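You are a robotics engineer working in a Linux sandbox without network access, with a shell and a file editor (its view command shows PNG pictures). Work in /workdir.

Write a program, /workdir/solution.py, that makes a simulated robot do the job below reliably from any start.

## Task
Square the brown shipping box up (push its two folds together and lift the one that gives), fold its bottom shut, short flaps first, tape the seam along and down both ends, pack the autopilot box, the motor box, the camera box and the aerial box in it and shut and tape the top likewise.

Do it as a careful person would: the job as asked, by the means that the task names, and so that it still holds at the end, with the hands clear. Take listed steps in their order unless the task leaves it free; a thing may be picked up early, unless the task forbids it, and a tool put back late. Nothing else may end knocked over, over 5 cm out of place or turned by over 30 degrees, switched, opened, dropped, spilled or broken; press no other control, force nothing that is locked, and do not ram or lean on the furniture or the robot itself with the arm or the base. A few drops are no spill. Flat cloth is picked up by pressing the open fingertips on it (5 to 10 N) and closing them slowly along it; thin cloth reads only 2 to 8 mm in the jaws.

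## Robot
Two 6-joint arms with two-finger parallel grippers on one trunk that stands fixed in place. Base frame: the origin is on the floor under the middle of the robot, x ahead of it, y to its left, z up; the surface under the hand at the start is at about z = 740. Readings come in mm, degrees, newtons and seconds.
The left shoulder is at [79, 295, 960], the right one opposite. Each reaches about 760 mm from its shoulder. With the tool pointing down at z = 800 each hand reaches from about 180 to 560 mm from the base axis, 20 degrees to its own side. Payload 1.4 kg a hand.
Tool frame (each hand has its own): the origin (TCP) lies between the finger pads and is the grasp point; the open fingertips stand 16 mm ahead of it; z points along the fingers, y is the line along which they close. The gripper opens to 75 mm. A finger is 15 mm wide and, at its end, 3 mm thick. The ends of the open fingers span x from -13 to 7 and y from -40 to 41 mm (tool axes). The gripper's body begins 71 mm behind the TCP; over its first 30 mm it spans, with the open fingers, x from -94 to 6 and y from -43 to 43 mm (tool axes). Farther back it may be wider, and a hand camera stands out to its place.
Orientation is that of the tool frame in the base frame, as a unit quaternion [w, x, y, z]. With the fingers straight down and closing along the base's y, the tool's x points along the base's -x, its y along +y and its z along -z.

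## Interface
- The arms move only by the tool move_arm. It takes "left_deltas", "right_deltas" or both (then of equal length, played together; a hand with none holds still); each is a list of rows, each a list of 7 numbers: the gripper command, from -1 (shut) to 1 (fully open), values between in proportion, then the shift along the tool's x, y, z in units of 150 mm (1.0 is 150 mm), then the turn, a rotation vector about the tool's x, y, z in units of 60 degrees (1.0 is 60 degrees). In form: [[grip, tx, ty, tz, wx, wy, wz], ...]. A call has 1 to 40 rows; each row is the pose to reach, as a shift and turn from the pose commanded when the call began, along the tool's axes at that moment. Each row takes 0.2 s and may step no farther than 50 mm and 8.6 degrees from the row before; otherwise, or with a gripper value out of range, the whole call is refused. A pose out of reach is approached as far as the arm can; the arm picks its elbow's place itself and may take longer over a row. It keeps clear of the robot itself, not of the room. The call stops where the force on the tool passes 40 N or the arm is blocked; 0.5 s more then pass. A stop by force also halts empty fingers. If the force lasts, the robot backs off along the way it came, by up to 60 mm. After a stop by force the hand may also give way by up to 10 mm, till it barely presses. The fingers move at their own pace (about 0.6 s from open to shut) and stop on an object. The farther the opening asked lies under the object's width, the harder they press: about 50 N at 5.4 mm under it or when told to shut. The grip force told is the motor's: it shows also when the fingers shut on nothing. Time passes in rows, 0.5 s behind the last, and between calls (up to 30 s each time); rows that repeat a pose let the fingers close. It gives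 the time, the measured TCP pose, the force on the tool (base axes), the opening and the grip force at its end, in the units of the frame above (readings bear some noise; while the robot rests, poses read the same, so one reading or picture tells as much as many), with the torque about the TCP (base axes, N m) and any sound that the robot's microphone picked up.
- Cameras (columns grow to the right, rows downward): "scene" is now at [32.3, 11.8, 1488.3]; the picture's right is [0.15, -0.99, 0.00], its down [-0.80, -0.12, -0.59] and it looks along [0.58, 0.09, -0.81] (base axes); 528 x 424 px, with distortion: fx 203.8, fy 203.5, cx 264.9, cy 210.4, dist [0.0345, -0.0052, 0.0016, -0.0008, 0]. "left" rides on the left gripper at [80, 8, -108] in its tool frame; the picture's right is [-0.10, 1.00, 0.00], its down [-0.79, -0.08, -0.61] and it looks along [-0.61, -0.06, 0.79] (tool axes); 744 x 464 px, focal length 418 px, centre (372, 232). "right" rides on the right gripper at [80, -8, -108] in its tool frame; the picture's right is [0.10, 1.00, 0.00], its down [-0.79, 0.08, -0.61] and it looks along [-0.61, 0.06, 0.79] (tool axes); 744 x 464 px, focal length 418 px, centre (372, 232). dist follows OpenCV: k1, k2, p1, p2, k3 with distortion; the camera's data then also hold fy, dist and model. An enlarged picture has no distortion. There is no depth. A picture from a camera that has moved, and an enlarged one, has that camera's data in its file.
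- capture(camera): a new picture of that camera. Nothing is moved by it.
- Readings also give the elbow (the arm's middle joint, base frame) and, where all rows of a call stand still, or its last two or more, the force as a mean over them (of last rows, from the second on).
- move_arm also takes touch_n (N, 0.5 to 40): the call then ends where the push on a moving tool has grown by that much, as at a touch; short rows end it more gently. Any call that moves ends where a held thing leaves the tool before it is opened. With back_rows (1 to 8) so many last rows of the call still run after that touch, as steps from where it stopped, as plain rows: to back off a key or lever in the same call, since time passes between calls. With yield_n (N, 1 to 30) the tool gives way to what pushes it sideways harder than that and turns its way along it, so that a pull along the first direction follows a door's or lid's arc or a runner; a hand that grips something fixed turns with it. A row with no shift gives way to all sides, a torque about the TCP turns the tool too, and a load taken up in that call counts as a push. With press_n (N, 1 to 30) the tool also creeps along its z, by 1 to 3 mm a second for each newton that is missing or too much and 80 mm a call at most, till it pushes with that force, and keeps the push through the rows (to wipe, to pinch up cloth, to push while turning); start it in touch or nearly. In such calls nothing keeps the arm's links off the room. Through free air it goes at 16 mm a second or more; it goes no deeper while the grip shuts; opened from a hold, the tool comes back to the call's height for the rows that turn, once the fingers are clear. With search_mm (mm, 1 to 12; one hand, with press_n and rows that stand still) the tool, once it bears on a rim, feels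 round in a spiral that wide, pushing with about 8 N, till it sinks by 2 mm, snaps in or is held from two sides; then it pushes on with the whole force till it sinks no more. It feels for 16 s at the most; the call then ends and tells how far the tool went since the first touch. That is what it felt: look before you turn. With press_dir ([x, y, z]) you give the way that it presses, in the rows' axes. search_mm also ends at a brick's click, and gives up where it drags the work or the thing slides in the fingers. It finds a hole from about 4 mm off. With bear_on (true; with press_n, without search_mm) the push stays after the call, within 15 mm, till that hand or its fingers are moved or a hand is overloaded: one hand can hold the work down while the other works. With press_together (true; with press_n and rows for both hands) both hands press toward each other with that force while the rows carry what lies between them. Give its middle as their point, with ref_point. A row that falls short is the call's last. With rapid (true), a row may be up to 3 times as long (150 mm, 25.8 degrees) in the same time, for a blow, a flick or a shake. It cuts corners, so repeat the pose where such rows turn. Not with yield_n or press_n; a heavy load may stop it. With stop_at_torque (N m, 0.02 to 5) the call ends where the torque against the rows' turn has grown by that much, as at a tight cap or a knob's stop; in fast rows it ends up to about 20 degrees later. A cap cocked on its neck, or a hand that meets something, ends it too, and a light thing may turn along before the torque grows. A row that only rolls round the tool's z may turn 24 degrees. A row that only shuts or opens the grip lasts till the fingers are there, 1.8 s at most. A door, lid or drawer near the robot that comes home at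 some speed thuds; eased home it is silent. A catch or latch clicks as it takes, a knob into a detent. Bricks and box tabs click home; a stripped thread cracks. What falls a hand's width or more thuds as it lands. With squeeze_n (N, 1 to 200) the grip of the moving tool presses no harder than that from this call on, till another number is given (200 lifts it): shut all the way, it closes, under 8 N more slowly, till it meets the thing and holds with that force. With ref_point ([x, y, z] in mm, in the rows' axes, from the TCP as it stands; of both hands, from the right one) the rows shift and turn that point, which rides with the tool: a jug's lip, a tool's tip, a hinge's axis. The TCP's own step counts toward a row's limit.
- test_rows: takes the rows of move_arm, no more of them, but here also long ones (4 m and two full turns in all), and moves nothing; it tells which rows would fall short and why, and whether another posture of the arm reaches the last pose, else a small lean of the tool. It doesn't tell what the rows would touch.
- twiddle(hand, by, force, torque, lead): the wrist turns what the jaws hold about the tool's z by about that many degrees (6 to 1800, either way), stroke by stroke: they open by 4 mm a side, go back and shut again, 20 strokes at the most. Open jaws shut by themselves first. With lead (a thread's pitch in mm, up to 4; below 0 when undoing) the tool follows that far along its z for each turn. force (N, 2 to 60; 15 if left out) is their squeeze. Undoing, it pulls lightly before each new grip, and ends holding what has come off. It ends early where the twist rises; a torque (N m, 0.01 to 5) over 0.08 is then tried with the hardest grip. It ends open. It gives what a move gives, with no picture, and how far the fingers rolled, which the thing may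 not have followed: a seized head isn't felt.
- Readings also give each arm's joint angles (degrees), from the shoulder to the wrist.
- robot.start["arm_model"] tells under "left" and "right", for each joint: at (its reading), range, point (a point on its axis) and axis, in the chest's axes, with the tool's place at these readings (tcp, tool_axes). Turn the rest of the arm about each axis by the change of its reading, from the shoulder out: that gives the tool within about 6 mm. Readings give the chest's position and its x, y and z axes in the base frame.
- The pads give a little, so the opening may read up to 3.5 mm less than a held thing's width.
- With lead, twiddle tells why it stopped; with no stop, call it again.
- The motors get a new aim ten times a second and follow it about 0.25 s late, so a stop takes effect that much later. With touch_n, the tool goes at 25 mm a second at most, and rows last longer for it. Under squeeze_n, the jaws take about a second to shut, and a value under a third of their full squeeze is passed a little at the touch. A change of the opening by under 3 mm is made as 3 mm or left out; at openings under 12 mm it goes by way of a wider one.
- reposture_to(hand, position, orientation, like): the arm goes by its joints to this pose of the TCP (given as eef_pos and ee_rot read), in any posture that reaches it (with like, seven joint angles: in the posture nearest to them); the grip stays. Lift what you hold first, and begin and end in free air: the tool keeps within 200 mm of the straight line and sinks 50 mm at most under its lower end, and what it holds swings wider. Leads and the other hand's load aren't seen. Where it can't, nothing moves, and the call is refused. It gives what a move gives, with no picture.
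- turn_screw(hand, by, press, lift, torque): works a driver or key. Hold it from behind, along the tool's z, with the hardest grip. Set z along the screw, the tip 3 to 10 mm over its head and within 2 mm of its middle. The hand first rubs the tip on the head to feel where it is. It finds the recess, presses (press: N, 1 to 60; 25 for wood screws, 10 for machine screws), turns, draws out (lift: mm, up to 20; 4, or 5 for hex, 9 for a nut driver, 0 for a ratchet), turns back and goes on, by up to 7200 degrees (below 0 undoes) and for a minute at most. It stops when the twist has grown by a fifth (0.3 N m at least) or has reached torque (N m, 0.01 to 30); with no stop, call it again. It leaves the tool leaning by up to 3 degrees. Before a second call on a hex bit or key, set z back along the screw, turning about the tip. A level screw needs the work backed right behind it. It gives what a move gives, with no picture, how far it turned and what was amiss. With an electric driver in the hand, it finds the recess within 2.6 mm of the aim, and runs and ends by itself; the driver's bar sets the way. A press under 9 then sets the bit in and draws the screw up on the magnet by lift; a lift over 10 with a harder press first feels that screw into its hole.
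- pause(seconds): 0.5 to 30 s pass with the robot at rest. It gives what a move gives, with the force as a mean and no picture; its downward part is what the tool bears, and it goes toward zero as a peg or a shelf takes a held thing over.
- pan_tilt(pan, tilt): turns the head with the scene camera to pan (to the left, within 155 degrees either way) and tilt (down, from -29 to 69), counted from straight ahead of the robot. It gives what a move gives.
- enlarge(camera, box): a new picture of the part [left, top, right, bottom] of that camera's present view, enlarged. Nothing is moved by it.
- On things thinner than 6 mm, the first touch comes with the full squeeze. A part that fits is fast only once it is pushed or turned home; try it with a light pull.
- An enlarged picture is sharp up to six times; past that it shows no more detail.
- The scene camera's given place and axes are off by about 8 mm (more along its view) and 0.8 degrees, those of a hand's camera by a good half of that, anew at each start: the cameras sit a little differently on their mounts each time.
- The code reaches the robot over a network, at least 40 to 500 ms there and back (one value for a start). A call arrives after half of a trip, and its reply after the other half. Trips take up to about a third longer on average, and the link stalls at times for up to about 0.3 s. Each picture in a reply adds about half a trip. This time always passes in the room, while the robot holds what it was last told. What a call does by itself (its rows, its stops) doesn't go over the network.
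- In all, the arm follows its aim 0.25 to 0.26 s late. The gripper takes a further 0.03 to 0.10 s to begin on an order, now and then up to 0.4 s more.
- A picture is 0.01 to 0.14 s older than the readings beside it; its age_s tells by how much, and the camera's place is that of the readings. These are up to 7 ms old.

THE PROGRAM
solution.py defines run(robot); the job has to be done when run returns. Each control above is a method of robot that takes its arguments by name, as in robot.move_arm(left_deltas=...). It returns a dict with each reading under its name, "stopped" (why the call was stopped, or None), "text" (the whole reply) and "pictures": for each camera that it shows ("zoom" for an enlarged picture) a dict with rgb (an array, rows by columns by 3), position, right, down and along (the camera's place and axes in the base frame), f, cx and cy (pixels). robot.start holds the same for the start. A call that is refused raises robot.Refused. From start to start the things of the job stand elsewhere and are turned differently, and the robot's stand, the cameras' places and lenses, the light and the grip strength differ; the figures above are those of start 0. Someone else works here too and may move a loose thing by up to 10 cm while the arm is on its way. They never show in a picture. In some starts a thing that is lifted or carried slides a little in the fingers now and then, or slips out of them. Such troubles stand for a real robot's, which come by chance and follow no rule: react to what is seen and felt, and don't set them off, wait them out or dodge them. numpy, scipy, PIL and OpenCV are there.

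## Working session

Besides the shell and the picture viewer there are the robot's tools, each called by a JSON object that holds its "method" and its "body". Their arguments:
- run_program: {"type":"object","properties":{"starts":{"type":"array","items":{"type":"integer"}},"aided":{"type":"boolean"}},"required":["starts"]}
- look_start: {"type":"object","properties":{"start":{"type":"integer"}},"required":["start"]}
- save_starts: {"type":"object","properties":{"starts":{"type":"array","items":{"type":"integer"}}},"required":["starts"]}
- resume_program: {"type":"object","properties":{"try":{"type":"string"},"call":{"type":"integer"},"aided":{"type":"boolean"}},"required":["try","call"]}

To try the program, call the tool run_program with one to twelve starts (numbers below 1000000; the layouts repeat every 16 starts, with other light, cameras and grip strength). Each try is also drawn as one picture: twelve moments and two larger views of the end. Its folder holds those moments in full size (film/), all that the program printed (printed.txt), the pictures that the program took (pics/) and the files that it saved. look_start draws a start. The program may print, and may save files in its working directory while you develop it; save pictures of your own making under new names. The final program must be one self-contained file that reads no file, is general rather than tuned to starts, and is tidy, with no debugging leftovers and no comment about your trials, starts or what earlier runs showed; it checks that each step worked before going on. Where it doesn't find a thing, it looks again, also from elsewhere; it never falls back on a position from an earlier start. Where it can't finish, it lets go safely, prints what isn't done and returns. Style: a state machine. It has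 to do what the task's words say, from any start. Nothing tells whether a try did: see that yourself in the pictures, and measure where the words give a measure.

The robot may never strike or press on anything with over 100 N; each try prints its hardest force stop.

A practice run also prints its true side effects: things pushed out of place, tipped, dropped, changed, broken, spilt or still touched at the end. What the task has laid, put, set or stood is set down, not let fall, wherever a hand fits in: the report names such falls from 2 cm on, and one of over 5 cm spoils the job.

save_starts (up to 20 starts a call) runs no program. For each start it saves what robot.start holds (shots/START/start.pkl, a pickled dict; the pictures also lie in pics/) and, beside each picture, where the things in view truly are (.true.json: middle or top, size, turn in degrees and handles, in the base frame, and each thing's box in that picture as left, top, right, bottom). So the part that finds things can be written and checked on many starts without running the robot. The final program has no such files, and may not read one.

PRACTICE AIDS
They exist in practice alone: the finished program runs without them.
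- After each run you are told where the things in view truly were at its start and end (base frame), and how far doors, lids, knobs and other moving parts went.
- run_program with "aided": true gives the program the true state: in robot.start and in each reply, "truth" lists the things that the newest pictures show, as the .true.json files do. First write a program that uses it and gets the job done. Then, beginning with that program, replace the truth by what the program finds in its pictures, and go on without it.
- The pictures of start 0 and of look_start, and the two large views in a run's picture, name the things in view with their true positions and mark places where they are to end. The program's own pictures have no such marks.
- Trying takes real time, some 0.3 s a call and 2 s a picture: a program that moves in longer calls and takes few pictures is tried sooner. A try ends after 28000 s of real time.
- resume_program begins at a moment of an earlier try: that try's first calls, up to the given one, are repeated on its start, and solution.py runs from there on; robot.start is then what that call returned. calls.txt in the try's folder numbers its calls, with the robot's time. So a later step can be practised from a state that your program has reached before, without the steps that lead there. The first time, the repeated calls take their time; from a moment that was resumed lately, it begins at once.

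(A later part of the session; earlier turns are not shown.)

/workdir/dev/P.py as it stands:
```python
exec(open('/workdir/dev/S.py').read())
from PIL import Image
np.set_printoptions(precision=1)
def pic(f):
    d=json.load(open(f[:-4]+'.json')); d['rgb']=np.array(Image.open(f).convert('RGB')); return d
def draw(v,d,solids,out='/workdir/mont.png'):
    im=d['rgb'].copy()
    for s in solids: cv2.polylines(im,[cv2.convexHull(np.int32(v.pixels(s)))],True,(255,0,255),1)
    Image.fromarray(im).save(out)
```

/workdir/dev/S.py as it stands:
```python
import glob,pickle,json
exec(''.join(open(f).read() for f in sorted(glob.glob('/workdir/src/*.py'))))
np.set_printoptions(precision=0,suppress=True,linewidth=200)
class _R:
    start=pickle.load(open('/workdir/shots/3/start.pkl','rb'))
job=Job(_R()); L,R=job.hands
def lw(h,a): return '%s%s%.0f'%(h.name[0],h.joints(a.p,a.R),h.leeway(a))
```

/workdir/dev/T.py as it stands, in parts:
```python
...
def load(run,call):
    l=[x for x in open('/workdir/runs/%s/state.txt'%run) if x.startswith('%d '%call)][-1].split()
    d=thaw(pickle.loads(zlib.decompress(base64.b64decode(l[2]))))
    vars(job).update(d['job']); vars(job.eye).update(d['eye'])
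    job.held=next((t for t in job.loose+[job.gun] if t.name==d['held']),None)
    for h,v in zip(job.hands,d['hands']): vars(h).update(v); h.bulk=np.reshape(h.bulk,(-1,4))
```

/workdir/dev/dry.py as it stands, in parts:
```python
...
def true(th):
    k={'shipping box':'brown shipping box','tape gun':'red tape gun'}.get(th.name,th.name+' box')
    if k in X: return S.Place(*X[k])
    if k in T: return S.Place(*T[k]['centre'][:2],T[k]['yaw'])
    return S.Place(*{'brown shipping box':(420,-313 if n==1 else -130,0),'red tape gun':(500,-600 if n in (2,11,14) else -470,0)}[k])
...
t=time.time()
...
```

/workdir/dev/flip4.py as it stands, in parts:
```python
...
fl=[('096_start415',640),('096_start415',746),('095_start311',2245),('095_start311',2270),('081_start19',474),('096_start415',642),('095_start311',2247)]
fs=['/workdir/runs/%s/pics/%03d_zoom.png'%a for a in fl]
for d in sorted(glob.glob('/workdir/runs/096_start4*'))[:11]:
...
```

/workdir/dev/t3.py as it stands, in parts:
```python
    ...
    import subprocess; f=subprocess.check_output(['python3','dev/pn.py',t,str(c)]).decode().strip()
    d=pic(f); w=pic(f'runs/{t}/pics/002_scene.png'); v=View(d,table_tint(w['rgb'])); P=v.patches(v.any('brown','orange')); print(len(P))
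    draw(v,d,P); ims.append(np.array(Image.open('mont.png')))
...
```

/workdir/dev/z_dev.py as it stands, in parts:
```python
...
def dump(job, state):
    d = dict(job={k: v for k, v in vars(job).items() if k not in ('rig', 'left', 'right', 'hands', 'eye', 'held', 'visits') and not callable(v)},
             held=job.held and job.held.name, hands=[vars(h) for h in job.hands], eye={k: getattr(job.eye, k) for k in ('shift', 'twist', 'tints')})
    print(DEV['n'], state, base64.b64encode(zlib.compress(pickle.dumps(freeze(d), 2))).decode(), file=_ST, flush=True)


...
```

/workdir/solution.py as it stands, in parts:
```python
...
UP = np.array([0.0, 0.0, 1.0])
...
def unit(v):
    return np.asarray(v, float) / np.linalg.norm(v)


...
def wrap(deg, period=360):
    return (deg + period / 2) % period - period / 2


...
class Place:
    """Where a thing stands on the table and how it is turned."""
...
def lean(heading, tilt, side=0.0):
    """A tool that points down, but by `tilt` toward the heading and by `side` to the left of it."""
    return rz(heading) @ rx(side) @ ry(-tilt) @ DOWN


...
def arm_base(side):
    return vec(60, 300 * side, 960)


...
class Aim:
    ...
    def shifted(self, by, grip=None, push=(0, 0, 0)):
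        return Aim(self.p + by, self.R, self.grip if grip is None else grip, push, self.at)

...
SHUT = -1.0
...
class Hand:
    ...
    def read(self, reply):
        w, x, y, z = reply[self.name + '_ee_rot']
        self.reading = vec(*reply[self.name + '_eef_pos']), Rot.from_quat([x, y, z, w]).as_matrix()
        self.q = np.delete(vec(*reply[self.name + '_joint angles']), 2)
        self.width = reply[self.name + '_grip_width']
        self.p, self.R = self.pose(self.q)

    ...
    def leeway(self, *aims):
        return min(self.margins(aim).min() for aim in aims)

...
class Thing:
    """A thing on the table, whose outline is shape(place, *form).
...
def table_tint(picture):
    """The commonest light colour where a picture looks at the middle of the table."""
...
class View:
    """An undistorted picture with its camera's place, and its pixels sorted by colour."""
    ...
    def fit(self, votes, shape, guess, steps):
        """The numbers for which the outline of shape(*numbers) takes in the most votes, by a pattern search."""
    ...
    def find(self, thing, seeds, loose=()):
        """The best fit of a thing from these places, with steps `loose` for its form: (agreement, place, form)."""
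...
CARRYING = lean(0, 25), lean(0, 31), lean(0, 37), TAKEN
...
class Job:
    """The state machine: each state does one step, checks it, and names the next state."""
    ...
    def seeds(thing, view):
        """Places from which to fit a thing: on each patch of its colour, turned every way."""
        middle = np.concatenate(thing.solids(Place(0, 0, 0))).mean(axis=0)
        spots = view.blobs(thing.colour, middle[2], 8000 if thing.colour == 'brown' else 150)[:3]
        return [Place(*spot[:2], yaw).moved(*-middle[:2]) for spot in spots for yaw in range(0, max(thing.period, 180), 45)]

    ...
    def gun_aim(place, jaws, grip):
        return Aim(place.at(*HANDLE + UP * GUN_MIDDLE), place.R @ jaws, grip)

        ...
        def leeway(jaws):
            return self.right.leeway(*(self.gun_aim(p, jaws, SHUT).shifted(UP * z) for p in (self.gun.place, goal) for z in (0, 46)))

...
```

View /workdir/mont.png

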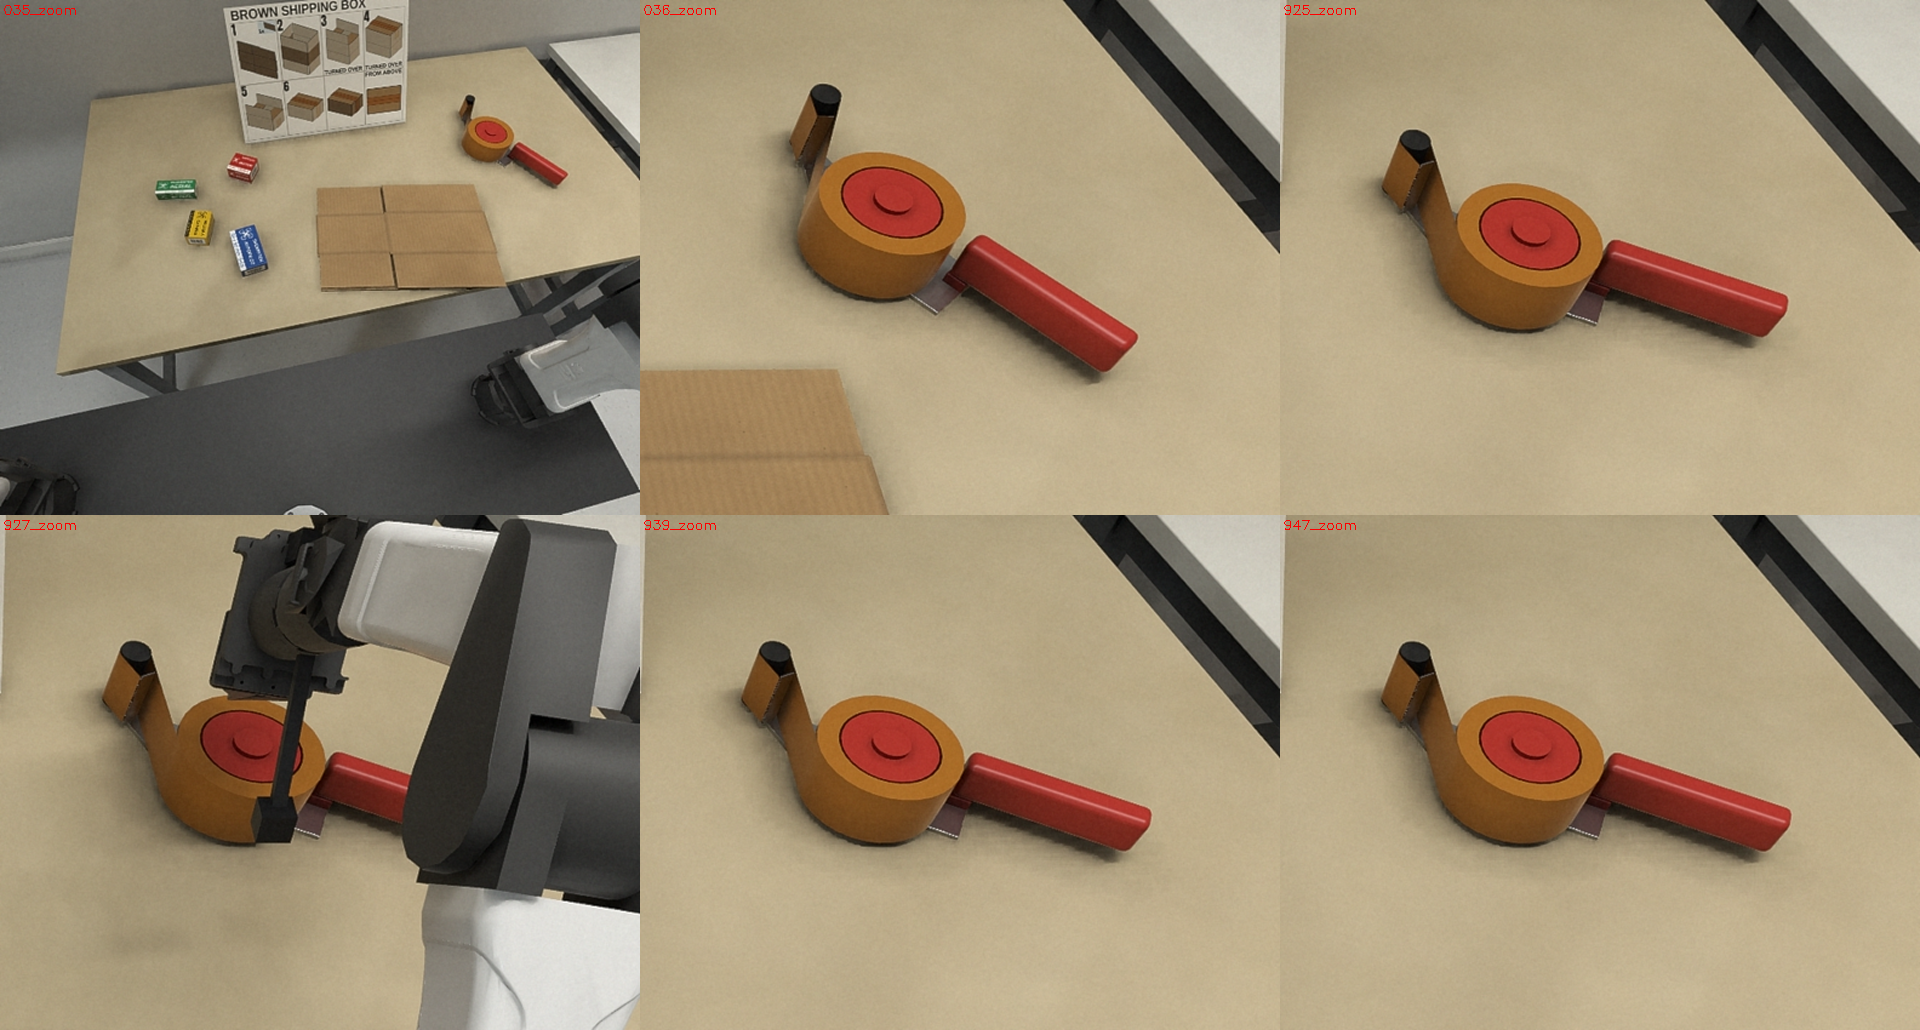

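```bash
cd /workdir; sed -n 505,545p solution.py; sed -n 210,360p solution.py; cat > /tmp/g2.py <<'E'
exec(open('/workdir/dev/P.py').read())
for s in range(100,116):
    f=glob.glob('/workdir/shots/%d/pics/*scene*.true.json'%s)
    T=json.load(open(f[0]))
    T=T if isinstance(T,list) else T.get('things',T)
    g=[t for t in T if 'gun' in str(t.get('name',t))]
    print(s%16,g and {k:v for k,v in g[0].items() if k in('middle','turn','turned')})
E
python3 /tmp/g2.py; grep -n "gun" dev/dry.py | head -20
```

```text
                self.go({h: h.aim for h in off})


# ---------------------------------------------------------------- the things of the job

LENGTH, WIDTH, WALL, FLAP, CARD = 220.0, 150.0, 101.0, 76.0, 3.5
ITEMS = {'autopilot': ('blue', (95, 54, 30)), 'motor': ('red', (53, 53, 40)),
         'camera': ('yellow', (65, 45, 35)), 'aerial': ('green', (85, 36, 30))}
ROLL, HANDLE, ROLLER = vec(37, 8, 0), vec(-45, -17, 0), vec(142, -51, 0)
GUN_MIDDLE = 29.0


def tube(place, shear, far):
    """The box on a long wall, whose middle is the place: its end walls raised by `shear`, its far flaps `far` long."""
    lower = corners((-LENGTH / 2, LENGTH / 2), (2 - WALL / 2 - FLAP, WALL / 2 + far - 2), (1,))
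    return [place.all(np.r_[lower, lower + (WIDTH * cos(shear), 0, WIDTH * sin(shear) + CARD)])]


def carton(place, rim, short=0.0, right=0.0, left=0.0):
    """The box standing with its rim at this height, its short and its two long upper flaps turned in by these angles."""
    u, v, flap = LENGTH / 2, WIDTH / 2, FLAP - 2
    solids = [corners((-u, u), (-v, v), (0, rim))]
    for s, long in ((1, left), (-1, right)):
        solids.append(np.r_[corners((s * u,), (4 - v, v - 4), (rim - CARD,)),
                            corners((s * (u - flap * sin(short)),), (4 - v, v - 4), (rim - CARD + flap * cos(short),))])
        solids.append(np.r_[corners((4 - u, u - 4), (s * v,), (rim,)),
                            corners((4 - u, u - 4), (s * (v - flap * sin(long)),), (rim + flap * cos(long),))])
    return [place.all(solid) for solid in solids]


def cuboid(place, length, width, height):
    return [place.all(corners((-length / 2, length / 2), (-width / 2, width / 2), (0, height)))]


def gun(place, side):
    """The tape gun's roll and handle. It lies on its plate (side 1), or has fallen over and shows it (side -1)."""
    roll = np.array([ROLL + (54.5 * cos(a), 54.5 * sin(a), z) for a in range(0, 360, 20) for z in (5, 53)])
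    plate = [vec([-39, -34, 57], [-38, 18, 57], [66, 22, 57], [150, -50, 57])] * int(side < 0)
    return [place.all(part * (1, side, 1)) for part in [roll, corners((-153, -23), (-28, -6), (4, 36))] + plate]



class Hand:
    """What a hand reads and is told. Its aims are true poses: its joints read off by `zero`, its place by `offset`."""

    def __init__(self, name, side, reply):
        self.name, self.side = name, side
        self.zero, self.offset = np.zeros(6), np.zeros(3)
        self.bear()
        self.read(reply)
        self.rest(gap(self.width), self.reading)

    def bear(self, weight=0.0, at=(0, 0, 0), bulk=()):
        """Notes what the hand holds: its weight, where that acts, and balls (x, y, z, radius) round it."""
        self.weight, self.weight_at, self.bulk = weight, vec(*at), np.reshape(bulk, (-1, 4))

    def read(self, reply):
        w, x, y, z = reply[self.name + '_ee_rot']
        self.reading = vec(*reply[self.name + '_eef_pos']), Rot.from_quat([x, y, z, w]).as_matrix()
        self.q = np.delete(vec(*reply[self.name + '_joint angles']), 2)
        self.width = reply[self.name + '_grip_width']
        self.p, self.R = self.pose(self.q)

    def adjust(self, zero, offset):
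        q = self.joints(self.aim.p, self.aim.R)
        self.zero, self.offset = zero, offset
        (self.p, self.R), self.aim = self.pose(self.q), self.posed(q, self.aim.grip)

    def pose(self, q):
        p, R = forward(self.side, q + self.zero)[:2]
        return p + self.offset, R

    def rest(self, grip, sent):
        """Makes the hand aim where it is, given the pose that it was last sent to."""
        self.sent, self.aim = sent, Aim(self.p, self.R, grip)
        self.lead, self.bias, self.bend = np.zeros(6), np.zeros(6), 0.0

    def point(self, at=TIP):
        return self.p + self.R @ at

    def error(self):
        return self.point(self.aim.at) - self.aim.point()

    def joints(self, p, R):
        return inverse(self.side, p - self.offset, R)[0] - self.zero

    def margins(self, aim):
        """The margins of an aim to the joints' limits, to full stretch and to the plate. Below 0 it is out of reach."""
        q, stretch = inverse(self.side, aim.p - self.offset, aim.R)
        q = q - self.zero
        return np.r_[q - LIMITS[:, 0], LIMITS[:, 1] - q, stretch / 5, plate_room(self.side, q)]

    def leeway(self, *aims):
        return min(self.margins(aim).min() for aim in aims)

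    def reachable(self, aim):
        """The aim, with the tool leaning a little about its point if that brings it within reach."""
        def leant(turn):
            return point_aim(aim.point(), Rot.from_rotvec(np.radians(turn)).as_matrix() @ aim.R, aim.grip, aim.push, aim.at)

        if self.leeway(aim) > 1:
            return aim
        turn = least_squares(lambda t: np.r_[t, 10 * np.minimum(self.margins(leant(t)) - 1.5, 0)], np.zeros(3)).x
        return leant(turn) if np.linalg.norm(turn) < 20 else aim

    def azimuth(self, point):
        return bearing(point - arm_base(self.side))

    def posed(self, q, grip=None):
        return Aim(*self.pose(q), grip)

    def balls(self, aim):
        """Balls round the hand, its forearm and its load: their centres and radii."""
        finger = FINGER + (0, 18.75 * (1 + (self.aim.grip if aim.grip is None else aim.grip)), 0, 0)
        parts = np.r_[GRIPPER, finger, finger * (1, -1, 1, 1), self.bulk]
        elbow, wrist, swivel = forward(self.side, self.joints(aim.p, aim.R) + self.zero)[2][2:5] + self.offset
        arm = [swivel, wrist, wrist + (elbow - wrist) / 3, wrist + (elbow - wrist) / 1.5]
        return np.r_[aim.p + parts[:, :3] @ aim.R.T, arm], np.r_[parts[:, 3], 42, 45, 42, 42]

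    def room(self, aim, blocks, others=()):
        """How far the hand keeps from the table, from each block, and from each other set of balls."""
        centres, radii = self.balls(aim)
        gaps = [centres[:, 2] - TABLE] + [block.distance(centres) for block in blocks]
        gaps += [np.min(np.linalg.norm(centres[:, None] - c, axis=2) - r, axis=1) for c, r in others]
        return np.min(np.array(gaps) - radii, axis=1)

    def route(self, aim, blocks, others):
        """Three aims between which the joints can swing to an aim, raising the arm as far as things in the way need."""
        q0, q1 = self.joints(self.aim.p, self.aim.R), self.joints(aim.p, aim.R)
        need = np.minimum(20, np.minimum(self.room(self.aim, blocks, others), self.room(aim, blocks, others)) - 3)
        least, best = min(self.leeway(self.aim), 0.0) - 0.4, (-np.inf, None)
        raises = [vec(0, -up, fold, 0, 0, 0) for up, fold in ((0, 0), (10, 0), (22, 0), (22, 14), (38, 0), (45, 22))]
        for a, b in sorted(product(raises, raises), key=lambda pair: np.abs(pair).sum()):
            stops = [q0, q0 + a, q1 + b, q1]
            way = [q for u, v in zip(stops, stops[1:]) for q in np.linspace(u, v, int(np.abs(v - u).max() / 5) + 2)]
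            aims = [self.posed(q, aim.grip) for q in way]
            if self.leeway(*aims) > least and all(np.allclose(self.joints(m.p, m.R), q, atol=1) for m, q in zip(aims, way)):
                spare = min(np.min(self.room(m, blocks, others) - need) for m in aims)
                best = max(best, (spare, stops), key=lambda b: b[0])
                if spare >= 0:
                    break
        if best[0] < -18:
            raise Trouble('the %s hand finds no way to %s' % (self.name, np.round(aim.p)))
        return [self.posed(best[1][1]), self.posed(best[1][2], aim.grip), aim]

    def way(self, start, end, swing=False):
        """The pose at each share of a leg: on a straight line, or with the joints turning evenly."""
        if swing:
            q0, q1 = self.joints(start.p, start.R), self.joints(end.p, end.R)
            return lambda share: self.pose(q0 + (q1 - q0) * share)
        turn = Rot.from_matrix(start.R.T @ end.R).as_rotvec()
        a, b = start.p + start.R @ end.at, end.point()

        def straight(share):
            R = start.R @ Rot.from_rotvec(turn * share).as_matrix()
            return a + (b - a) * share - R @ end.at, R
        return straight

    def command(self, q, wrench):
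        """The pose to ask for, and how far off it lies, for the soft joints to give (most of) a wrench at q."""
        p, R, points, axes = forward(self.side, q + self.zero)
        unbent, room = forward(self.side, q)[0], min(plate_room(self.side, q) / 2, 16)
        for share in np.arange(1.0, 0.0, -0.03):
            force = share * wrench[:3] + UP * self.weight
            torque = share * wrench[3:] + np.cross(R @ self.weight_at / 1000, UP) * self.weight
            load = np.sum(axes * (torque + np.cross((p - points) / 1000, force)), axis=1)
            asked = np.clip(q + np.degrees(load / STIFFNESS) + self.lead + self.bias, LIMITS[:, 0] + 0.3, LIMITS[:, 1] - 0.3)
            asked[2] = max(asked[2], 20.0)
            pose = forward(self.side, asked)[:2]
            bend = np.linalg.norm(pose[0] - unbent)
            if bend < min(MOST_BEND, 34 + 5.1 * np.linalg.norm(force)) and plate_room(self.side, asked) > room:
                break
        return pose + (bend,)

    def correct(self, gain=0.8, most=6.0):
        """Adds what the hand still lacks of its aim to its command, up to a push of about `most` newtons."""
        bias = self.bias + gain * (self.joints(self.aim.p, self.aim.R) - self.q)
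        self.bias = bias / max(1.0, np.max(np.abs(bias) / (most * vec(0.3, 0.3, 0.3, 1.2, 1.0, 0.6))))


def rows_needed(poses, step):
    """How many rows a list of evenly spaced poses takes."""
    pace = max(max(np.linalg.norm(b[0] - a[0]) / step, np.degrees(Rot.from_matrix(a[1].T @ b[1]).magnitude()) / 7.5)
               for a, b in zip(poses, poses[1:]))
    return max(1, int(np.ceil((len(poses) - 1) * pace)))


FELL_SHORT = re.compile(r'(left|right) hand out of reach.*?row (\d+).*?short by ([\d.]+) mm')


class Leg:
    """A stretch of motion: aims by hand, its least number of rows, its longest step, and whether the joints swing."""
4 []
5 {}
6 {}
7 []
8 []
9 []
10 {}
11 []
12 []
13 []
14 []
15 []
0 []
1 []
2 {}
3 []
28:            if f.f_code.co_name in ('take_gun','grip_gun') : return 22
31:        return job.held.form[1] if job.held and job.held is not job.gun else 22 if job.held else 0
37:    k={'shipping box':'brown shipping box','tape gun':'red tape gun'}.get(th.name,th.name+' box')
40:    return S.Place(*{'brown shipping box':(420,-313 if n==1 else -130,0),'red tape gun':(500,-600 if n in (2,11,14) else -470,0)}[k])
```

```bash
cd /workdir; cat > /tmp/g3.py <<'E'
exec(open('/workdir/dev/P.py').read())
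import os
homes={}
for D in sorted(glob.glob('/workdir/runs/108_start*')+glob.glob('/workdir/runs/113_start*')+glob.glob('/workdir/runs/109_start*')):
    s=int(D.split('start')[1]); D+='/pics/'
    tint=table_tint(pic(D+'002_scene.png'))
    gunT=Thing('tape gun','orange',gun,(1,),(-1,))
    names=sorted((f for f in os.listdir(D) if f.endswith('zoom.png')),key=lambda f:int(f.split('_')[0]))
    n=names[17]; v=View(pic(D+n),tint); fit=v.find(gunT,Job.seeds(gunT,v))
    p=fit[1]
    def lee(j): return R.leeway(*(Job.gun_aim(p,j,SHUT).shifted(UP*z) for z in (0,46)))
    homes[s]=(p.x,p.y,p.yaw)
    print(s%16,s,'%.2f  %.0f %.0f %.0f'%(fit[0],p.x,p.y,wrap(p.yaw)),np.array([lee(j) for j in CARRYING]), np.array([lee(lean(0,t)) for t in (43,49)]))
pickle.dump(homes,open('/workdir/dev/homes.pkl','wb'))
E
python3 /tmp/g3.py | sort -n; sed -n 112,122p solution.py; grep -n "^GRIPPER\|^FINGER\|^TIP\|^LIMITS" -A1 solution.py
```

```text
0 512 0.88  547 -487 8 [ 16.7  20.9  25.  -23.7] [29.1 32.9]
0 528 0.84  517 -455 7 [ 25.2  29.6  33.9 -27.2] [38.1 42.1]
1 497 0.87  430 -669 -19 [ 17.2  21.6  25.9 -27.3] [30. 34.]
1 513 0.81  390 -641 -19 [ 26.3  29.2  24.8 -24.9] [21.7 19.9]
1 529 0.87  431 -655 -19 [ 19.2  23.6  27.9 -28. ] [32.1 36.1]
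2 498 0.89  469 -635 13 [ 7.8 10.3 12.7  3.2] [15.  17.2]
2 514 0.90  467 -636 13 [ 8.3 10.9 13.3  2.6] [15.6 17.9]
2 530 0.83  455 -613 10 [14.3 17.1 19.9 -1.3] [22.6 25.1]
3 515 0.88  513 -445 5 [ 27.   31.5  36.  -30.2] [40.3 44.4]
3 531 0.84  526 -437 6 [ 25.4  29.9  34.4 -31.4] [38.8 42.9]
4 516 0.84  478 -555 -7 [ 24.   28.4  32.8 -28.5] [37.  41.1]
4 532 0.84  474 -567 -8 [ 23.3  27.7  32.  -27.5] [36.2 40.2]
5 501 0.82  430 -529 -2 [ 33.1  37.2  41.2 -20.2] [45.1 42.9]
5 533 0.87  444 -531 1 [ 30.1  34.1  38.  -18.5] [41.8 45.5]
6 502 0.89  423 -541 -1 [ 32.2  36.1  39.9 -16.7] [43.6 45. ]
6 518 0.87  411 -547 -2 [ 33.   36.8  40.5 -15.3] [38.8 37. ]
6 534 0.87  423 -541 -2 [ 32.4  36.4  40.3 -18. ] [44.  44.4]
7 503 0.89  618 -528 33 [-7.2 -4.8 -2.5 -4.6] [-0.2  1.9]
7 519 0.84  597 -518 31 [-2.1  0.4  2.9  0.7] [5.2 7.5]
7 535 0.90  621 -556 32 [-10.6  -8.3  -6.1  -8.1] [-4.  -1.9]
8 504 0.83  473 -432 -4 [ 37.1  41.9  44.8 -40.6] [39.1 34.1]
8 520 0.87  499 -445 -2 [ 31.2  35.9  40.7 -38.6] [45.2 42.1]
8 536 0.89  496 -448 -4 [ 31.6  36.4  41.2 -39.8] [45.8 41.3]
9 505 0.89  593 -647 1 [ -6.9  -2.9   1.  -19.9] [4.8 8.4]
9 521 0.87  566 -643 1 [ -2.4   1.5   5.3 -18.3] [ 9.  12.6]
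9 537 0.88  585 -627 2 [ -3.4   0.6   4.5 -19.8] [ 8.3 11.9]
10 522 0.88  425 -476 -8 [ 41.8  44.6  38.9 -35.1] [33.5 28.7]
10 538 0.80  397 -457 -9 [ 38.3  32.3  27.7 -36.2] [24.4 20.3]
11 507 0.89  574 -635 32 [-13.1 -11.6 -10.2 -11.5] [-8.9 -7.7]
11 539 0.89  583 -625 31 [-12.6 -10.9  -9.3 -10.7] [-7.8 -6.3]
12 508 0.88  449 -506 28 [23.7 25.7 27.6  9.5] [29.3 30.9]
12 524 0.87  453 -510 27 [22.7 24.7 26.6  9. ] [28.4 30. ]
13 509 0.89  599 -450 36 [2.4 5.1 7.6 1.1] [10.1 12.5]
14 510 0.84  610 -628 -4 [ -6.   -1.7   2.6 -27.8] [ 6.7 10.6]
15 511 0.88  585 -490 1 [ 11.6  16.2  20.7 -34.1] [25.1 29.3]
15 527 0.90  578 -503 0 [ 11.9  16.5  21.  -33.4] [25.3 29.5]


def lean(heading, tilt, side=0.0):
    """A tool that points down, but by `tilt` toward the heading and by `side` to the left of it."""
    return rz(heading) @ rx(side) @ ry(-tilt) @ DOWN


# ---------------------------------------------------------------- the arms

LEFT, RIGHT = 1, -1
LIMITS = vec([-148, 173], [-88, 118], [2, 175], [-88, 88], [2, 178], [-118, 118])
122:LIMITS = vec([-148, 173], [-88, 118], [2, 175], [-88, 88], [2, 178], [-118, 118])
123-STIFFNESS = vec(80, 80, 80, 10, 10, 10)
--
128:TIP, CORNER = vec(0, 0, 16), vec(7, 0, 16)
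129-LENS = vec(80, 0, -108)
130:GRIPPER = vec([-46, 0, -100, 48], [-44, 0, -160, 44], [25, 0, -120, 28], [80, 0, -108, 29])
131:FINGER = vec([-3, 2, 10, 6], [-11, 7, -10, 12], [-22, 11, -33, 17], [-38, 14, -55, 22])
132-
```

```bash
cd /workdir; sed -n 132,168p solution.py; sed -n 76,102p solution.py; cat > /tmp/g4.py <<'E'
exec(open('/workdir/dev/P.py').read())
homes=pickle.load(open('/workdir/dev/homes.pkl','rb'))
for s in (539,507,535,503):
    h=Place(*homes[s]); print(s)
    for turn in (0,6,12,18):
        row=[]
        for d in (0,10,20,30,40):
            way=unit((arm_base(-1)-h.p)*(1,1,0))*d
            p=Place(h.x+way[0],h.y+way[1],h.yaw-turn)
            row.append(max(R.leeway(*(Job.gun_aim(p,j,SHUT).shifted(UP*z) for z in (0,46))) for j in CARRYING))
        print(turn,np.array(row))
E
python3 /tmp/g4.py; for s in 535 503 507 519; do d=$(ls -d runs/1??_start$s); echo $s; grep -c . $d/calls.txt; done
```

```text
def arm_base(side):
    return vec(60, 300 * side, 960)


def forward(side, q):
    """The tool's position and axes at these joint angles, and the points and axes of the six joints."""
    R0 = rz(-side * q[0])
    shoulder = arm_base(side) + R0 @ [20, 0, 0]
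    elbow = shoulder + R0 @ ry(q[1]) @ [0, 0, 264]
    wrist = elbow + R0 @ ry(q[1] + q[2] - 90) @ [245, 0, 60]
    R3 = R0 @ ry(q[1] + q[2] + q[3] - 90)
    swivel = wrist + R3 @ [74, 0, 0]
    R = R3 @ rz(side * (q[4] - 90)) @ rx(-side * q[5]) @ FLANGE
    points = np.array([arm_base(side), shoulder, elbow, wrist, swivel, swivel])
    axes = np.array([-side * UP, R0[:, 1], R0[:, 1], R0[:, 1], side * R3[:, 2], -side * R[:, 2]])
    return swivel + R @ WRIST_TO_TCP, R, points, axes


def inverse(side, p, R):
    """The joint angles for a pose, and how much farther the arm could stretch."""
    w = p - R @ WRIST_TO_TCP - arm_base(side)
    L = rz(-bearing(w)) @ R @ FLANGE.T
    swivel = np.degrees(np.arcsin(np.clip(L[1, 0], -1, 1)))
    pitch = wrap(bearing((L[0, 0], -L[2, 0])) - 60) + 60
    M = rz(-swivel) @ ry(-pitch) @ L
    out, up = np.hypot(w[0], w[1]) - 20 - 74 * cos(pitch), w[2] + 74 * sin(pitch)
    a, b, span = 264.0, np.hypot(245, 60), np.hypot(out, up)
    d = np.clip(span, 15.0, a + b - 0.01)
    bend = 180 - np.degrees(np.arccos((a * a + b * b - d * d) / (2 * a * b)))
    q2 = bearing((up, out)) - np.degrees(np.arccos((a * a + d * d - b * b) / (2 * a * d)))
    q3 = bend + bearing((245, 60))
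    q = vec(-side * bearing(w), q2, q3, pitch - q2 - q3 + 90, 90 + side * swivel, -side * bearing(M[1:, 1]))
    return q, a + b - 2 - span


class Place:
    """Where a thing stands on the table and how it is turned."""

    def __init__(self, x, y, yaw):
        self.x, self.y, self.yaw = x, y, yaw
        self.p, self.R = vec(x, y, TABLE), rz(yaw)

    def at(self, *point):
        return self.p + self.R @ point

    def all(self, points):
        return self.p + points @ self.R.T

    def local(self, points):
        return (points - self.p) @ self.R

    def moved(self, u, v, turn=0.0):
        return Place(*self.at(u, v, 0)[:2], self.yaw + turn)

    def toward(self, other, share):
        return Place(*(self.p + (other.p - self.p) * share)[:2], self.yaw + wrap(other.yaw - self.yaw) * share)

    def near(self, other, mm, deg):
        return np.linalg.norm(self.p - other.p) < mm and abs(wrap(self.yaw - other.yaw)) < deg


class Block:
539
0 [-9.3 -7.4 -5.5 -3.6 -1.6]
6 [-6.  -4.  -2.1 -0.2  1.7]
12 [-2.8 -0.9  1.1  3.   4.9]
18 [0.2 2.1 4.1 6.  7.9]
507
0 [-10.2  -8.3  -6.4  -4.5  -2.6]
6 [-6.8 -4.9 -3.  -1.1  0.8]
12 [-3.6 -1.7  0.2  2.1  4. ]
18 [-0.5  1.4  3.3  5.2  7.1]
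535
0 [-6.1 -4.2 -2.3 -0.4  1.5]
6 [-2.9 -1.   0.9  2.8  4.7]
12 [0.1 2.  3.9 5.8 7.7]
18 [ 2.8  4.7  6.7  8.6 10.5]
503
0 [-2.5 -0.6  1.3  3.2  5.1]
6 [0.6 2.6 4.5 6.4 8.3]
12 [ 3.6  5.5  7.4  9.3 11.2]
18 [ 6.2  8.2 10.1 12.  14. ]
535
787
503
839
507
713
519
676
```

```bash
cd /workdir; sed -n 1134,1293p solution.py; grep -n -v -E "^[0-9]+ [0-9.]+ s (move_arm|enlarge|capture|reposture_to|pan_tilt)$" runs/113_start535/calls.txt | cut -c1-220 | head; grep -n -v -E "^[0-9]+ [0-9.]+ s (move_arm|enlarge|capture|reposture_to|pan_tilt)$" runs/113_start536/calls.txt | cut -c1-220 | head; cat dev/pn.py
```

```text
    def lane(self):
        """The room that the shipping box and the hands round it will need."""
        steps = [self.box.place.moved(75, 0).toward(self.station.moved(75, 0), s).moved(-75, 0) for s in np.linspace(0, 1, 7)]
        work = Block(Place(0, 0, 0), [corners((150, 600), (-330, 150), (TABLE, TABLE + 250))])
        return [work] + [self.box.block(place) for place in steps]

    def packing_block(self):
        return Block(self.packing, [self.packing.all(corners((-124, 124), (-92, 92), (0, RIM['top'] + FLAP + 8)))])

    def fits(self, grasp, place, blocks):
        """Whether the left hand can come down on a small box at a place, and go up again."""
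        down = grasp.aim(place, grasp.wide)
        aims = down, grasp.above(place, grasp.wide)
        return (self.left.leeway(*aims) > 2.5 and (down.p + down.R @ LENS)[2] > TABLE + 34
                and all(np.all(self.left.room(aim, blocks + [PLATE])[1:] > 2) for aim in aims))

    def grasps(self, item, place, blocks):
        """The grasps that the left hand can take on a small box, the straightest first."""
        options = product(range(0, 360, item.period), (0, 15, -15, 30, 42, 50), (0, 8, -8, 16, -16))
        for option in sorted(options, key=lambda o: abs(o[1]) / 5 + abs(o[2])):
            if self.fits(Grasp(item, *option), place, blocks):
                yield Grasp(item, *option)

    def packing_grasp(self, item, place, blocks):
        _, _, tilt, _, along = PACKING[item.name]
        grasps = [Grasp(item, turn, tilt, 0, along) for turn in range(0, 360, item.period)]
        return next((g for g in grasps if self.fits(g, place, blocks + [self.packing_block()])), None)

    def spots(self, item, keep_off, others, final):
        """Free places for a small box, with room for the fingers. First, or if `final` only, those that it can be packed from."""
        def awkwardness(place):
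            inland = roomy and self.on_table(place, item.form[0] + 110, item.form[1] + 110)
            return place.x + abs(place.y - 265) / 2 + (place.yaw + 90) / 6 - 250 * inland

        roomy, second = self.on_table(Place(470, 370, 0), 220, 100) > 0.95, []
        blocks, margins = [t.block() for t in others], [Block(t.place, [t.footprint(t.place, 33)]) for t in others]
        places = [Place(x, y, yaw) for x in range(280, 680, 10) for y in range(140, 420, 15) for yaw in (-90, 0)]
        for place in sorted(places, key=awkwardness):
            bare, wide = item.footprint(place, 0), item.footprint(place, 33)
            if (all(block.distance(bare).min() > 20 for block in keep_off) and all(m.distance(bare).min() > 0 for m in margins)
                    and all(block.distance(wide).min() > 0 for block in blocks)
                    and self.on_table(place, item.form[0] + 36, item.form[1] + 36) == 1):
                if self.packing_grasp(item, place, blocks):
                    yield place
                elif not final:
                    second.append(place)
        yield from (place for place in second[::5] if next(self.grasps(item, place, blocks + [self.packing_block()]), None))

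    def carrying(self, item, keep_off, others, final):
        """A way to carry a small box to a free place among others: its grasp, that grasp as it is laid down, and the place."""
        flat, blocks, places = small_box(item.name), self.blocks(*self.loose) + [t.block() for t in others], []
        spots = self.spots(flat, keep_off, others, final)
        grasps = list(islice(self.grasps(item, item.place, blocks), 3 * item.misses, 3 * item.misses + 6))
        ways = [(g, g.toppling(item, side)) for g in grasps for side in (1, -1)] if item.tipped() else list(zip(grasps, grasps))
        for count in (6, 400) * bool(ways):
            places += [spot.moved(0, 0, turn) for spot in islice(spots, count) for turn in range(0, 360, flat.period)]
            for (grasp, laying), place in product(ways, places):
                if self.fits(laying, place, blocks):
                    return grasp, laying, place
        return None

    def carry(self, item, grasp, laying, place):
        self.pick(item, grasp)
        self.put(item, laying, place)
        item.doubt, item.form = item.forms * item.tipped(), item.forms[0]

    def shift(self, item, keep_off, final=False):
        """Carries a small box to a free place and lays it flat there. Tells whether there was a way."""
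        way = self.carrying(item, keep_off, [t for t in self.loose if t is not item], final)
        if way:
            self.carry(item, *way)
        return bool(way)

    def make_room(self, item, keep_off, final=False):
        """Shifts another small box that hinders the grasp of one, or takes up the place for it. Tells whether it did."""
        for other in [t for t in self.loose if t is not item]:
            self.locate(other)
            rest = [t for t in self.loose if t not in (item, other)]
            way = self.carrying(item, keep_off, rest, final)
            aside = way and self.carrying(other, keep_off, rest + [item, small_box(item.name, way[2])], False)
            if aside and self.carrying(item, keep_off, rest + [small_box(other.name, aside[2])], final):
                self.carry(other, *aside)
                return True
        return False

    def fetch(self, item):
        """Drags a small box under a fingertip to where it can be grasped. Tells whether there was a way."""
        h, rig, blocks, top = self.left, self.rig, self.blocks(item), item.form[2]

        def tip(place, share, z, press=0.0, pull=0.0):
            point = place.at(0, 0, top + z) + way * share - 6 * unit(way)
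            return point_aim(point, lean(h.azimuth(point), tilt) @ rz(roll), SHUT, pull * unit(way) - UP * press)

        for length, turn in product((70, 110, 150), (0, 25, -25, 50, -50, 90, -90, 135, -135, 180)):
            way = rz(h.azimuth(item.place.p) + turn) @ (-length, 0, 0)
            path = [Place(*(item.place.p + way * share)[:2], item.place.yaw) for share in (0.25, 0.5, 0.75, 1)]
            outlines = np.concatenate([item.solids(place)[0] for place in path])
            if (all(block.distance(outlines).min() > 6 for block in blocks) and self.on_table(path[-1], 110, 110) > 0.9
                    and next(self.grasps(item, path[-1], blocks), None)):
                for tilt, roll in product((10, 25, 40, 50, 58, 66), (0, -90)):
                    aims = [tip(item.place, share, z) for share in (0, 1) for z in (0, 40)]
                    if h.leeway(*aims) > 4 and all(np.all(h.room(aim, blocks) > 8) for aim in aims):
                        self.travel({h: aims[1]})
                        rig.settle(h, tries=1)
                        place = self.sight(item)
                        rig.do({h: tip(place, 0, 14)}, Leg({h: tip(place, 0, -4, 1.5)}, step=5))
                        level = h.point()[2] - TABLE - top
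                        rig.do({h: tip(place, 0, level, 4)}, Leg({h: tip(place, 1, level, 4, 1.5)}, step=12),
                               Leg({h: tip(place, 1, level)}, rows=2), {h: tip(place, 1, 40)})
                        item.place, item.misses = path[-1], 0
                        return True
        return False

    def pick(self, item, grasp):
        h, rig = self.left, self.rig
        self.travel({h: grasp.above(item.place, grasp.wide)})
        rig.settle(h, tries=1)
        down = grasp.aim(self.sight(item), grasp.wide)
        rig.do({h: down.shifted(UP * 36)}, Leg({h: down}, step=12))
        rig.settle(h, tries=2)
        if h.error()[2] < 9:
            rig.do(Leg({h: Aim(grip=SHUT)}, rows=6), squeeze_n=GENTLE)
        if not grasp.holds(h):
            item.doubt = tuple(form for form in item.forms if -5 < h.width - form[1] < 3) or item.forms
            rig.do(Leg({h: Aim(grip=1.0)}, rows=3), {h: down.shifted(UP * 50, 1.0)}, squeeze_n=FIRM)
            raise Trouble('the %s box was missed' % item.name)
        self.held, self.grasp, item.misses = item, grasp, 0
        h.bear(1.2, bulk=grasp.bulk(item))
        rig.do(Leg({h: down.shifted(UP * 50, SHUT)}, step=20))

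    def put(self, item, grasp, place):
        h, rig = self.left, self.rig
        down, wide = grasp.aim(place, SHUT), min(gap(grasp.width + 24), grasp.wide)
        self.travel({h: grasp.above(place, SHUT)})
        rig.do(Leg({h: down.shifted(UP * 10)}, step=16), Leg({h: down.shifted(-UP * 2)}, step=6))
        h.bear()
        if h.error()[2] > 5:
            rig.do(Leg({h: h.aim.shifted(UP * (h.error()[2] - 2))}, rows=2))
        item.place, self.held = place, None
        rig.do(Leg({h: Aim(grip=wide)}, rows=3), Leg({h: grasp.above(place, wide)}, step=15), squeeze_n=FIRM)

    def clear(self):
        """Takes the small boxes that are in the way to the left of the table."""
        lane = self.lane()
        self.park(self.left)
        for item in self.loose:
            self.locate(item)
        in_way = [item for item in self.loose
                  if min(block.distance(item.solids()[0]).min() for block in lane) < 12
                  or not (self.packing_grasp(item, item.place, []) or next(self.grasps(item, item.place, [self.packing_block()]), None))]
        if not in_way:
            return 'drag'
        in_way.sort(key=lambda item: -item.place.y)
        if not (any(self.shift(item, lane) for item in in_way) or any(self.make_room(item, lane) for item in in_way)
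                or any(self.fetch(item) for item in in_way)):
            raise Trouble('the %s box cannot be moved out of the way' % in_way[0].name)
        return 'clear'

    # ------------------------------------------------------------ squaring the box up

186:186 329.1 s pause
202:202 364.0 s pause
205:205 375.2 s pause
246:246 451.9 s pause
300:300 578.9 s pause
310:310 600.3 s pause
475:475 872.0 s pause
593:593 1121.2 s pause
617:617 1182.8 s pause
627:627 1204.9 s pause
81:81 96.0 s pause
94:94 122.7 s pause
97:97 132.8 s pause
139:139 195.5 s pause
177:177 265.8 s pause
187:187 283.4 s pause
347:347 491.1 s pause
471:471 706.3 s pause
493:493 758.7 s pause
504:504 778.0 s pause
"""pn.py TRY CALL... -> picture files taken at these calls (pictures are numbered by call)"""
import sys,glob,json,re
t=sys.argv[1]
calls=[l.split() for l in open(f'/workdir/runs/{t}/calls.txt') if l[0].isdigit()]
P=sorted((f for f in glob.glob(f'/workdir/runs/{t}/pics/*.png') if '/000_' not in f), key=lambda f:int(f.split('/')[-1].split('_')[0]))
for c in sys.argv[2:]:
    k=sum(1 for l in calls if int(l[0])<=int(c) and l[3] in ('enlarge','capture'))
    print(P[k-1])
```

View /workdir/runs/113_start535/film.png

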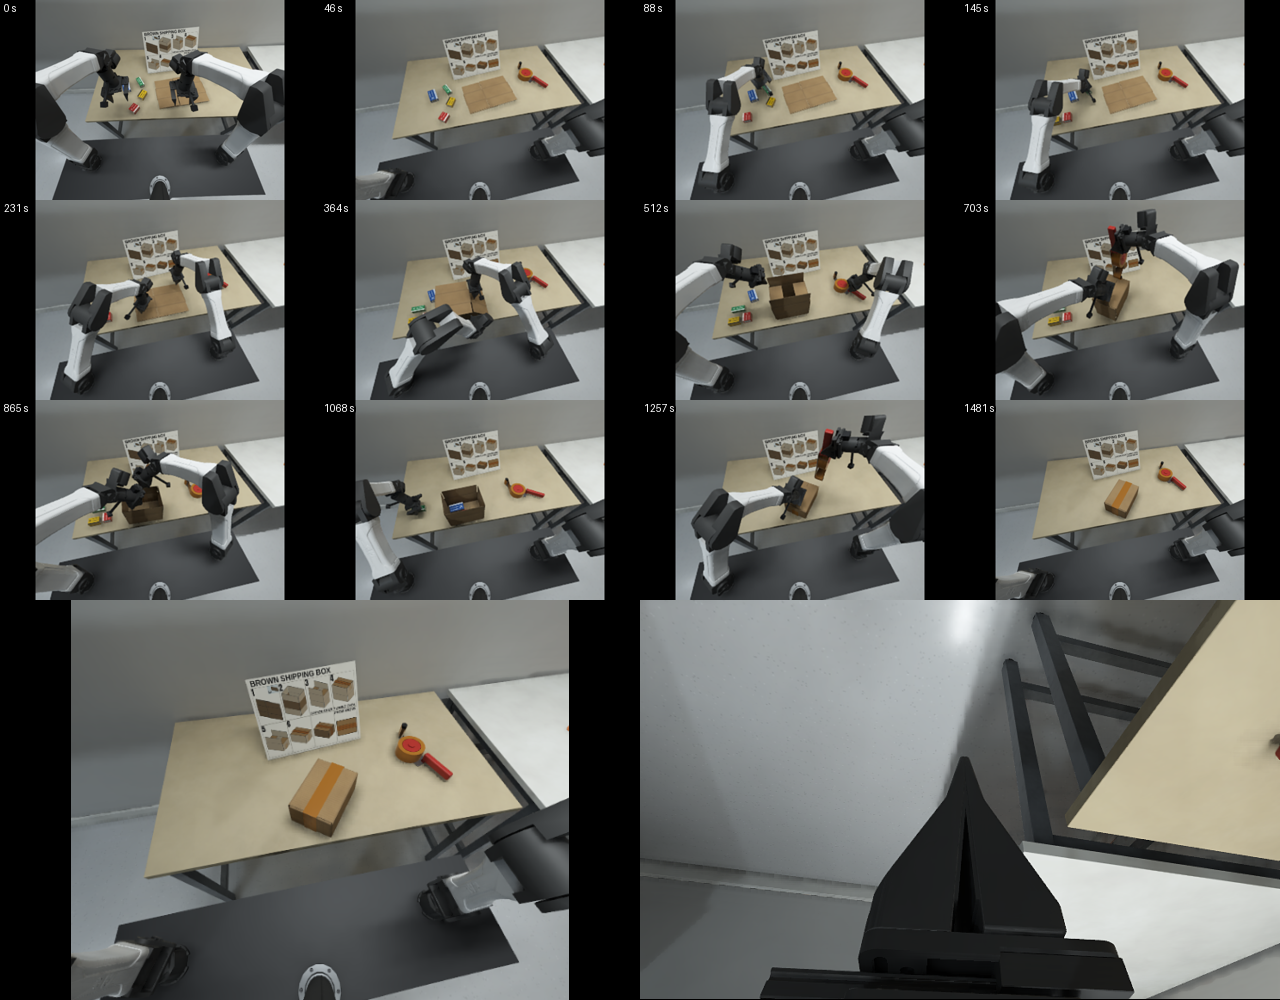

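```bash
cd /workdir; awk '$1>=44 && $1<=150 {printf "%s:%s:%s ", $1, $2, substr($4,1,3)}' runs/113_start535/calls.txt; echo; ls runs/113_start535/pics/*left.png | sort -V | head -12; sed -n 440,503p solution.py
```

```text
44:56.3:mov 45:57.5:mov 46:58.0:cap 47:60.0:mov 48:63.5:mov 49:65.0:mov 50:69.9:mov 51:71.8:mov 52:74.2:mov 53:79.5:mov 54:79.9:enl 55:80.6:enl 56:81.2:enl 57:81.8:enl 58:87.6:mov 59:88.0:cap 60:90.2:mov 61:91.7:mov 62:93.4:mov 63:98.7:mov 64:99.1:enl 65:99.7:enl 66:100.3:enl 67:100.9:enl 68:106.4:mov 69:107.4:mov 70:107.9:cap 71:109.8:mov 72:110.8:mov 73:115.0:mov 74:116.4:mov 75:121.5:mov 76:123.4:mov 77:125.8:mov 78:128.6:mov 79:128.9:enl 80:129.5:enl 81:130.1:enl 82:130.8:enl 83:136.5:mov 84:137.7:mov 85:138.0:cap 86:140.0:mov 87:144.9:mov 88:146.3:mov 89:153.2:mov 90:155.1:mov 91:157.4:mov 92:162.9:mov 93:163.3:enl 94:163.9:enl 95:164.5:enl 96:165.1:enl 97:168.1:mov 98:168.6:enl 99:173.5:mov 100:173.9:enl 101:176.2:mov 102:179.9:mov 103:183.8:mov 104:184.2:enl 105:188.0:mov 106:188.4:enl 107:189.7:mov 108:190.9:mov 109:191.9:mov 110:193.0:mov 111:194.8:mov 112:197.4:mov 113:198.6:mov 114:199.8:mov 115:201.1:mov 116:202.2:mov 117:203.9:mov 118:206.4:mov 119:208.8:mov 120:209.9:mov 121:211.1:mov 122:212.1:mov 123:213.8:mov 124:216.3:mov 125:218.6:mov 126:220.5:mov 127:223.9:mov 128:224.3:enl 129:225.4:enl 130:226.8:mov 131:227.2:enl 132:231.2:mov 133:231.6:enl 134:234.2:mov 135:237.2:mov 136:241.2:mov 137:241.6:enl 138:245.4:mov 139:245.8:enl 140:247.1:mov 141:248.2:mov 142:249.3:mov 143:250.4:mov 144:252.4:mov 145:255.0:mov 146:256.2:mov 147:257.5:mov 148:258.6:mov 149:259.6:mov 150:261.4:mov 
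runs/113_start535/pics/000_left.png
runs/113_start535/pics/003_left.png
runs/113_start535/pics/055_left.png
runs/113_start535/pics/072_left.png
runs/113_start535/pics/086_left.png
runs/113_start535/pics/105_left.png
runs/113_start535/pics/534_left.png
runs/113_start535/pics/548_left.png
runs/113_start535/pics/566_left.png
runs/113_start535/pics/584_left.png
runs/113_start535/pics/603_left.png
runs/113_start535/pics/619_left.png
        return max(count, 1)

    def send(self, rows, options):
        """Sends rows, parting those that step too far. After a stop the hands aim where they are."""
        fine, last, self.heard = [], {h: h.sent for h in rows}, ''
        for row in zip(*rows.values()):
            row = dict(zip(rows, row))
            n = max(rows_needed([last[h], row[h]], 46.0) for h in rows)
            ways = {h: h.way(Aim(*last[h]), Aim(*row[h][:2], at=np.zeros(3))) for h in rows}
            fine += [{h: ways[h](k / n) + row[h][2:] for h in rows} for k in range(1, n + 1)]
            last = {h: row[h][:2] for h in rows}
        while fine:
            part, deltas = fine[:self.at_once(fine)], {}
            for h in rows:
                p0, R0 = h.sent
                deltas[h.name + '_deltas'] = [
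                    np.r_[grip, R0.T @ (p - p0) / 150, np.degrees(Rot.from_matrix(R0.T @ R).as_rotvec()) / 60].tolist()
                    for p, R, _, grip in (row[h] for row in part)]
            reply = self.note(self.robot.move_arm(**deltas, **options))
            if self.stopped:
                for h in self.hands:
                    h.rest(part[0][h][3] if h in rows else h.aim.grip, h.reading)
                return False
            short = {hand: (int(row), float(mm)) for hand, row, mm in FELL_SHORT.findall(reply['text'])}
            count = min([len(part)] + [row for row, _ in short.values()])
            for h in rows:
                (p, R, h.bend, grip), before = part[count - 1][h], part[count - 2][h][0] if count > 1 else h.sent[0]
                lacking = short.get(h.name, (0, 0.0))[1]
                h.sent = p + (before - p) * lacking / max(np.linalg.norm(before - p), lacking, 1e-6), R
                if any(mm > 8 for _, mm in short.values()):
                    h.rest(grip, h.sent)
                    self.stopped = 'it would meet the robot'
            if self.stopped:
                return False
            fine = fine[count:]
        return True

    def note(self, reply):
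        for h in self.hands:
            h.read(reply)
        self.stopped = reply['stopped']
        heard = ' '.join(line for line in reply['text'].splitlines() if line.startswith('heard'))
        self.heard, self.snaps = self.heard + heard, self.snaps + ('snap' in heard)
        return reply

    def resync(self, h):
        """Sends a free hand to its aim by an absolute order if it is far off: a stop leaves its command unknown."""
        if np.linalg.norm(h.error()) > 7 or Rot.from_matrix(h.R.T @ h.aim.R).magnitude() > np.radians(1.8):
            h.bias = np.zeros(6)
            p, R, _ = h.command(h.joints(h.aim.p, h.aim.R), np.zeros(6))
            with suppress(self.robot.Refused):
                self.note(self.robot.reposture_to(hand=h.name, position=p.tolist(), like=np.insert(h.q, 2, 0).tolist(),
                                                  orientation=np.roll(Rot.from_matrix(R).as_quat(), 1).tolist()))
                h.sent = p, R

    def wait(self, seconds):
        self.note(self.robot.pause(seconds=seconds))

    def settle(self, *hands, within=2.0, tries=3):
        """Brings free hands onto their aims."""
        for _ in range(tries):
            off = [h for h in hands if np.linalg.norm(h.error()) > within]
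            for h in off:
                h.correct()
```

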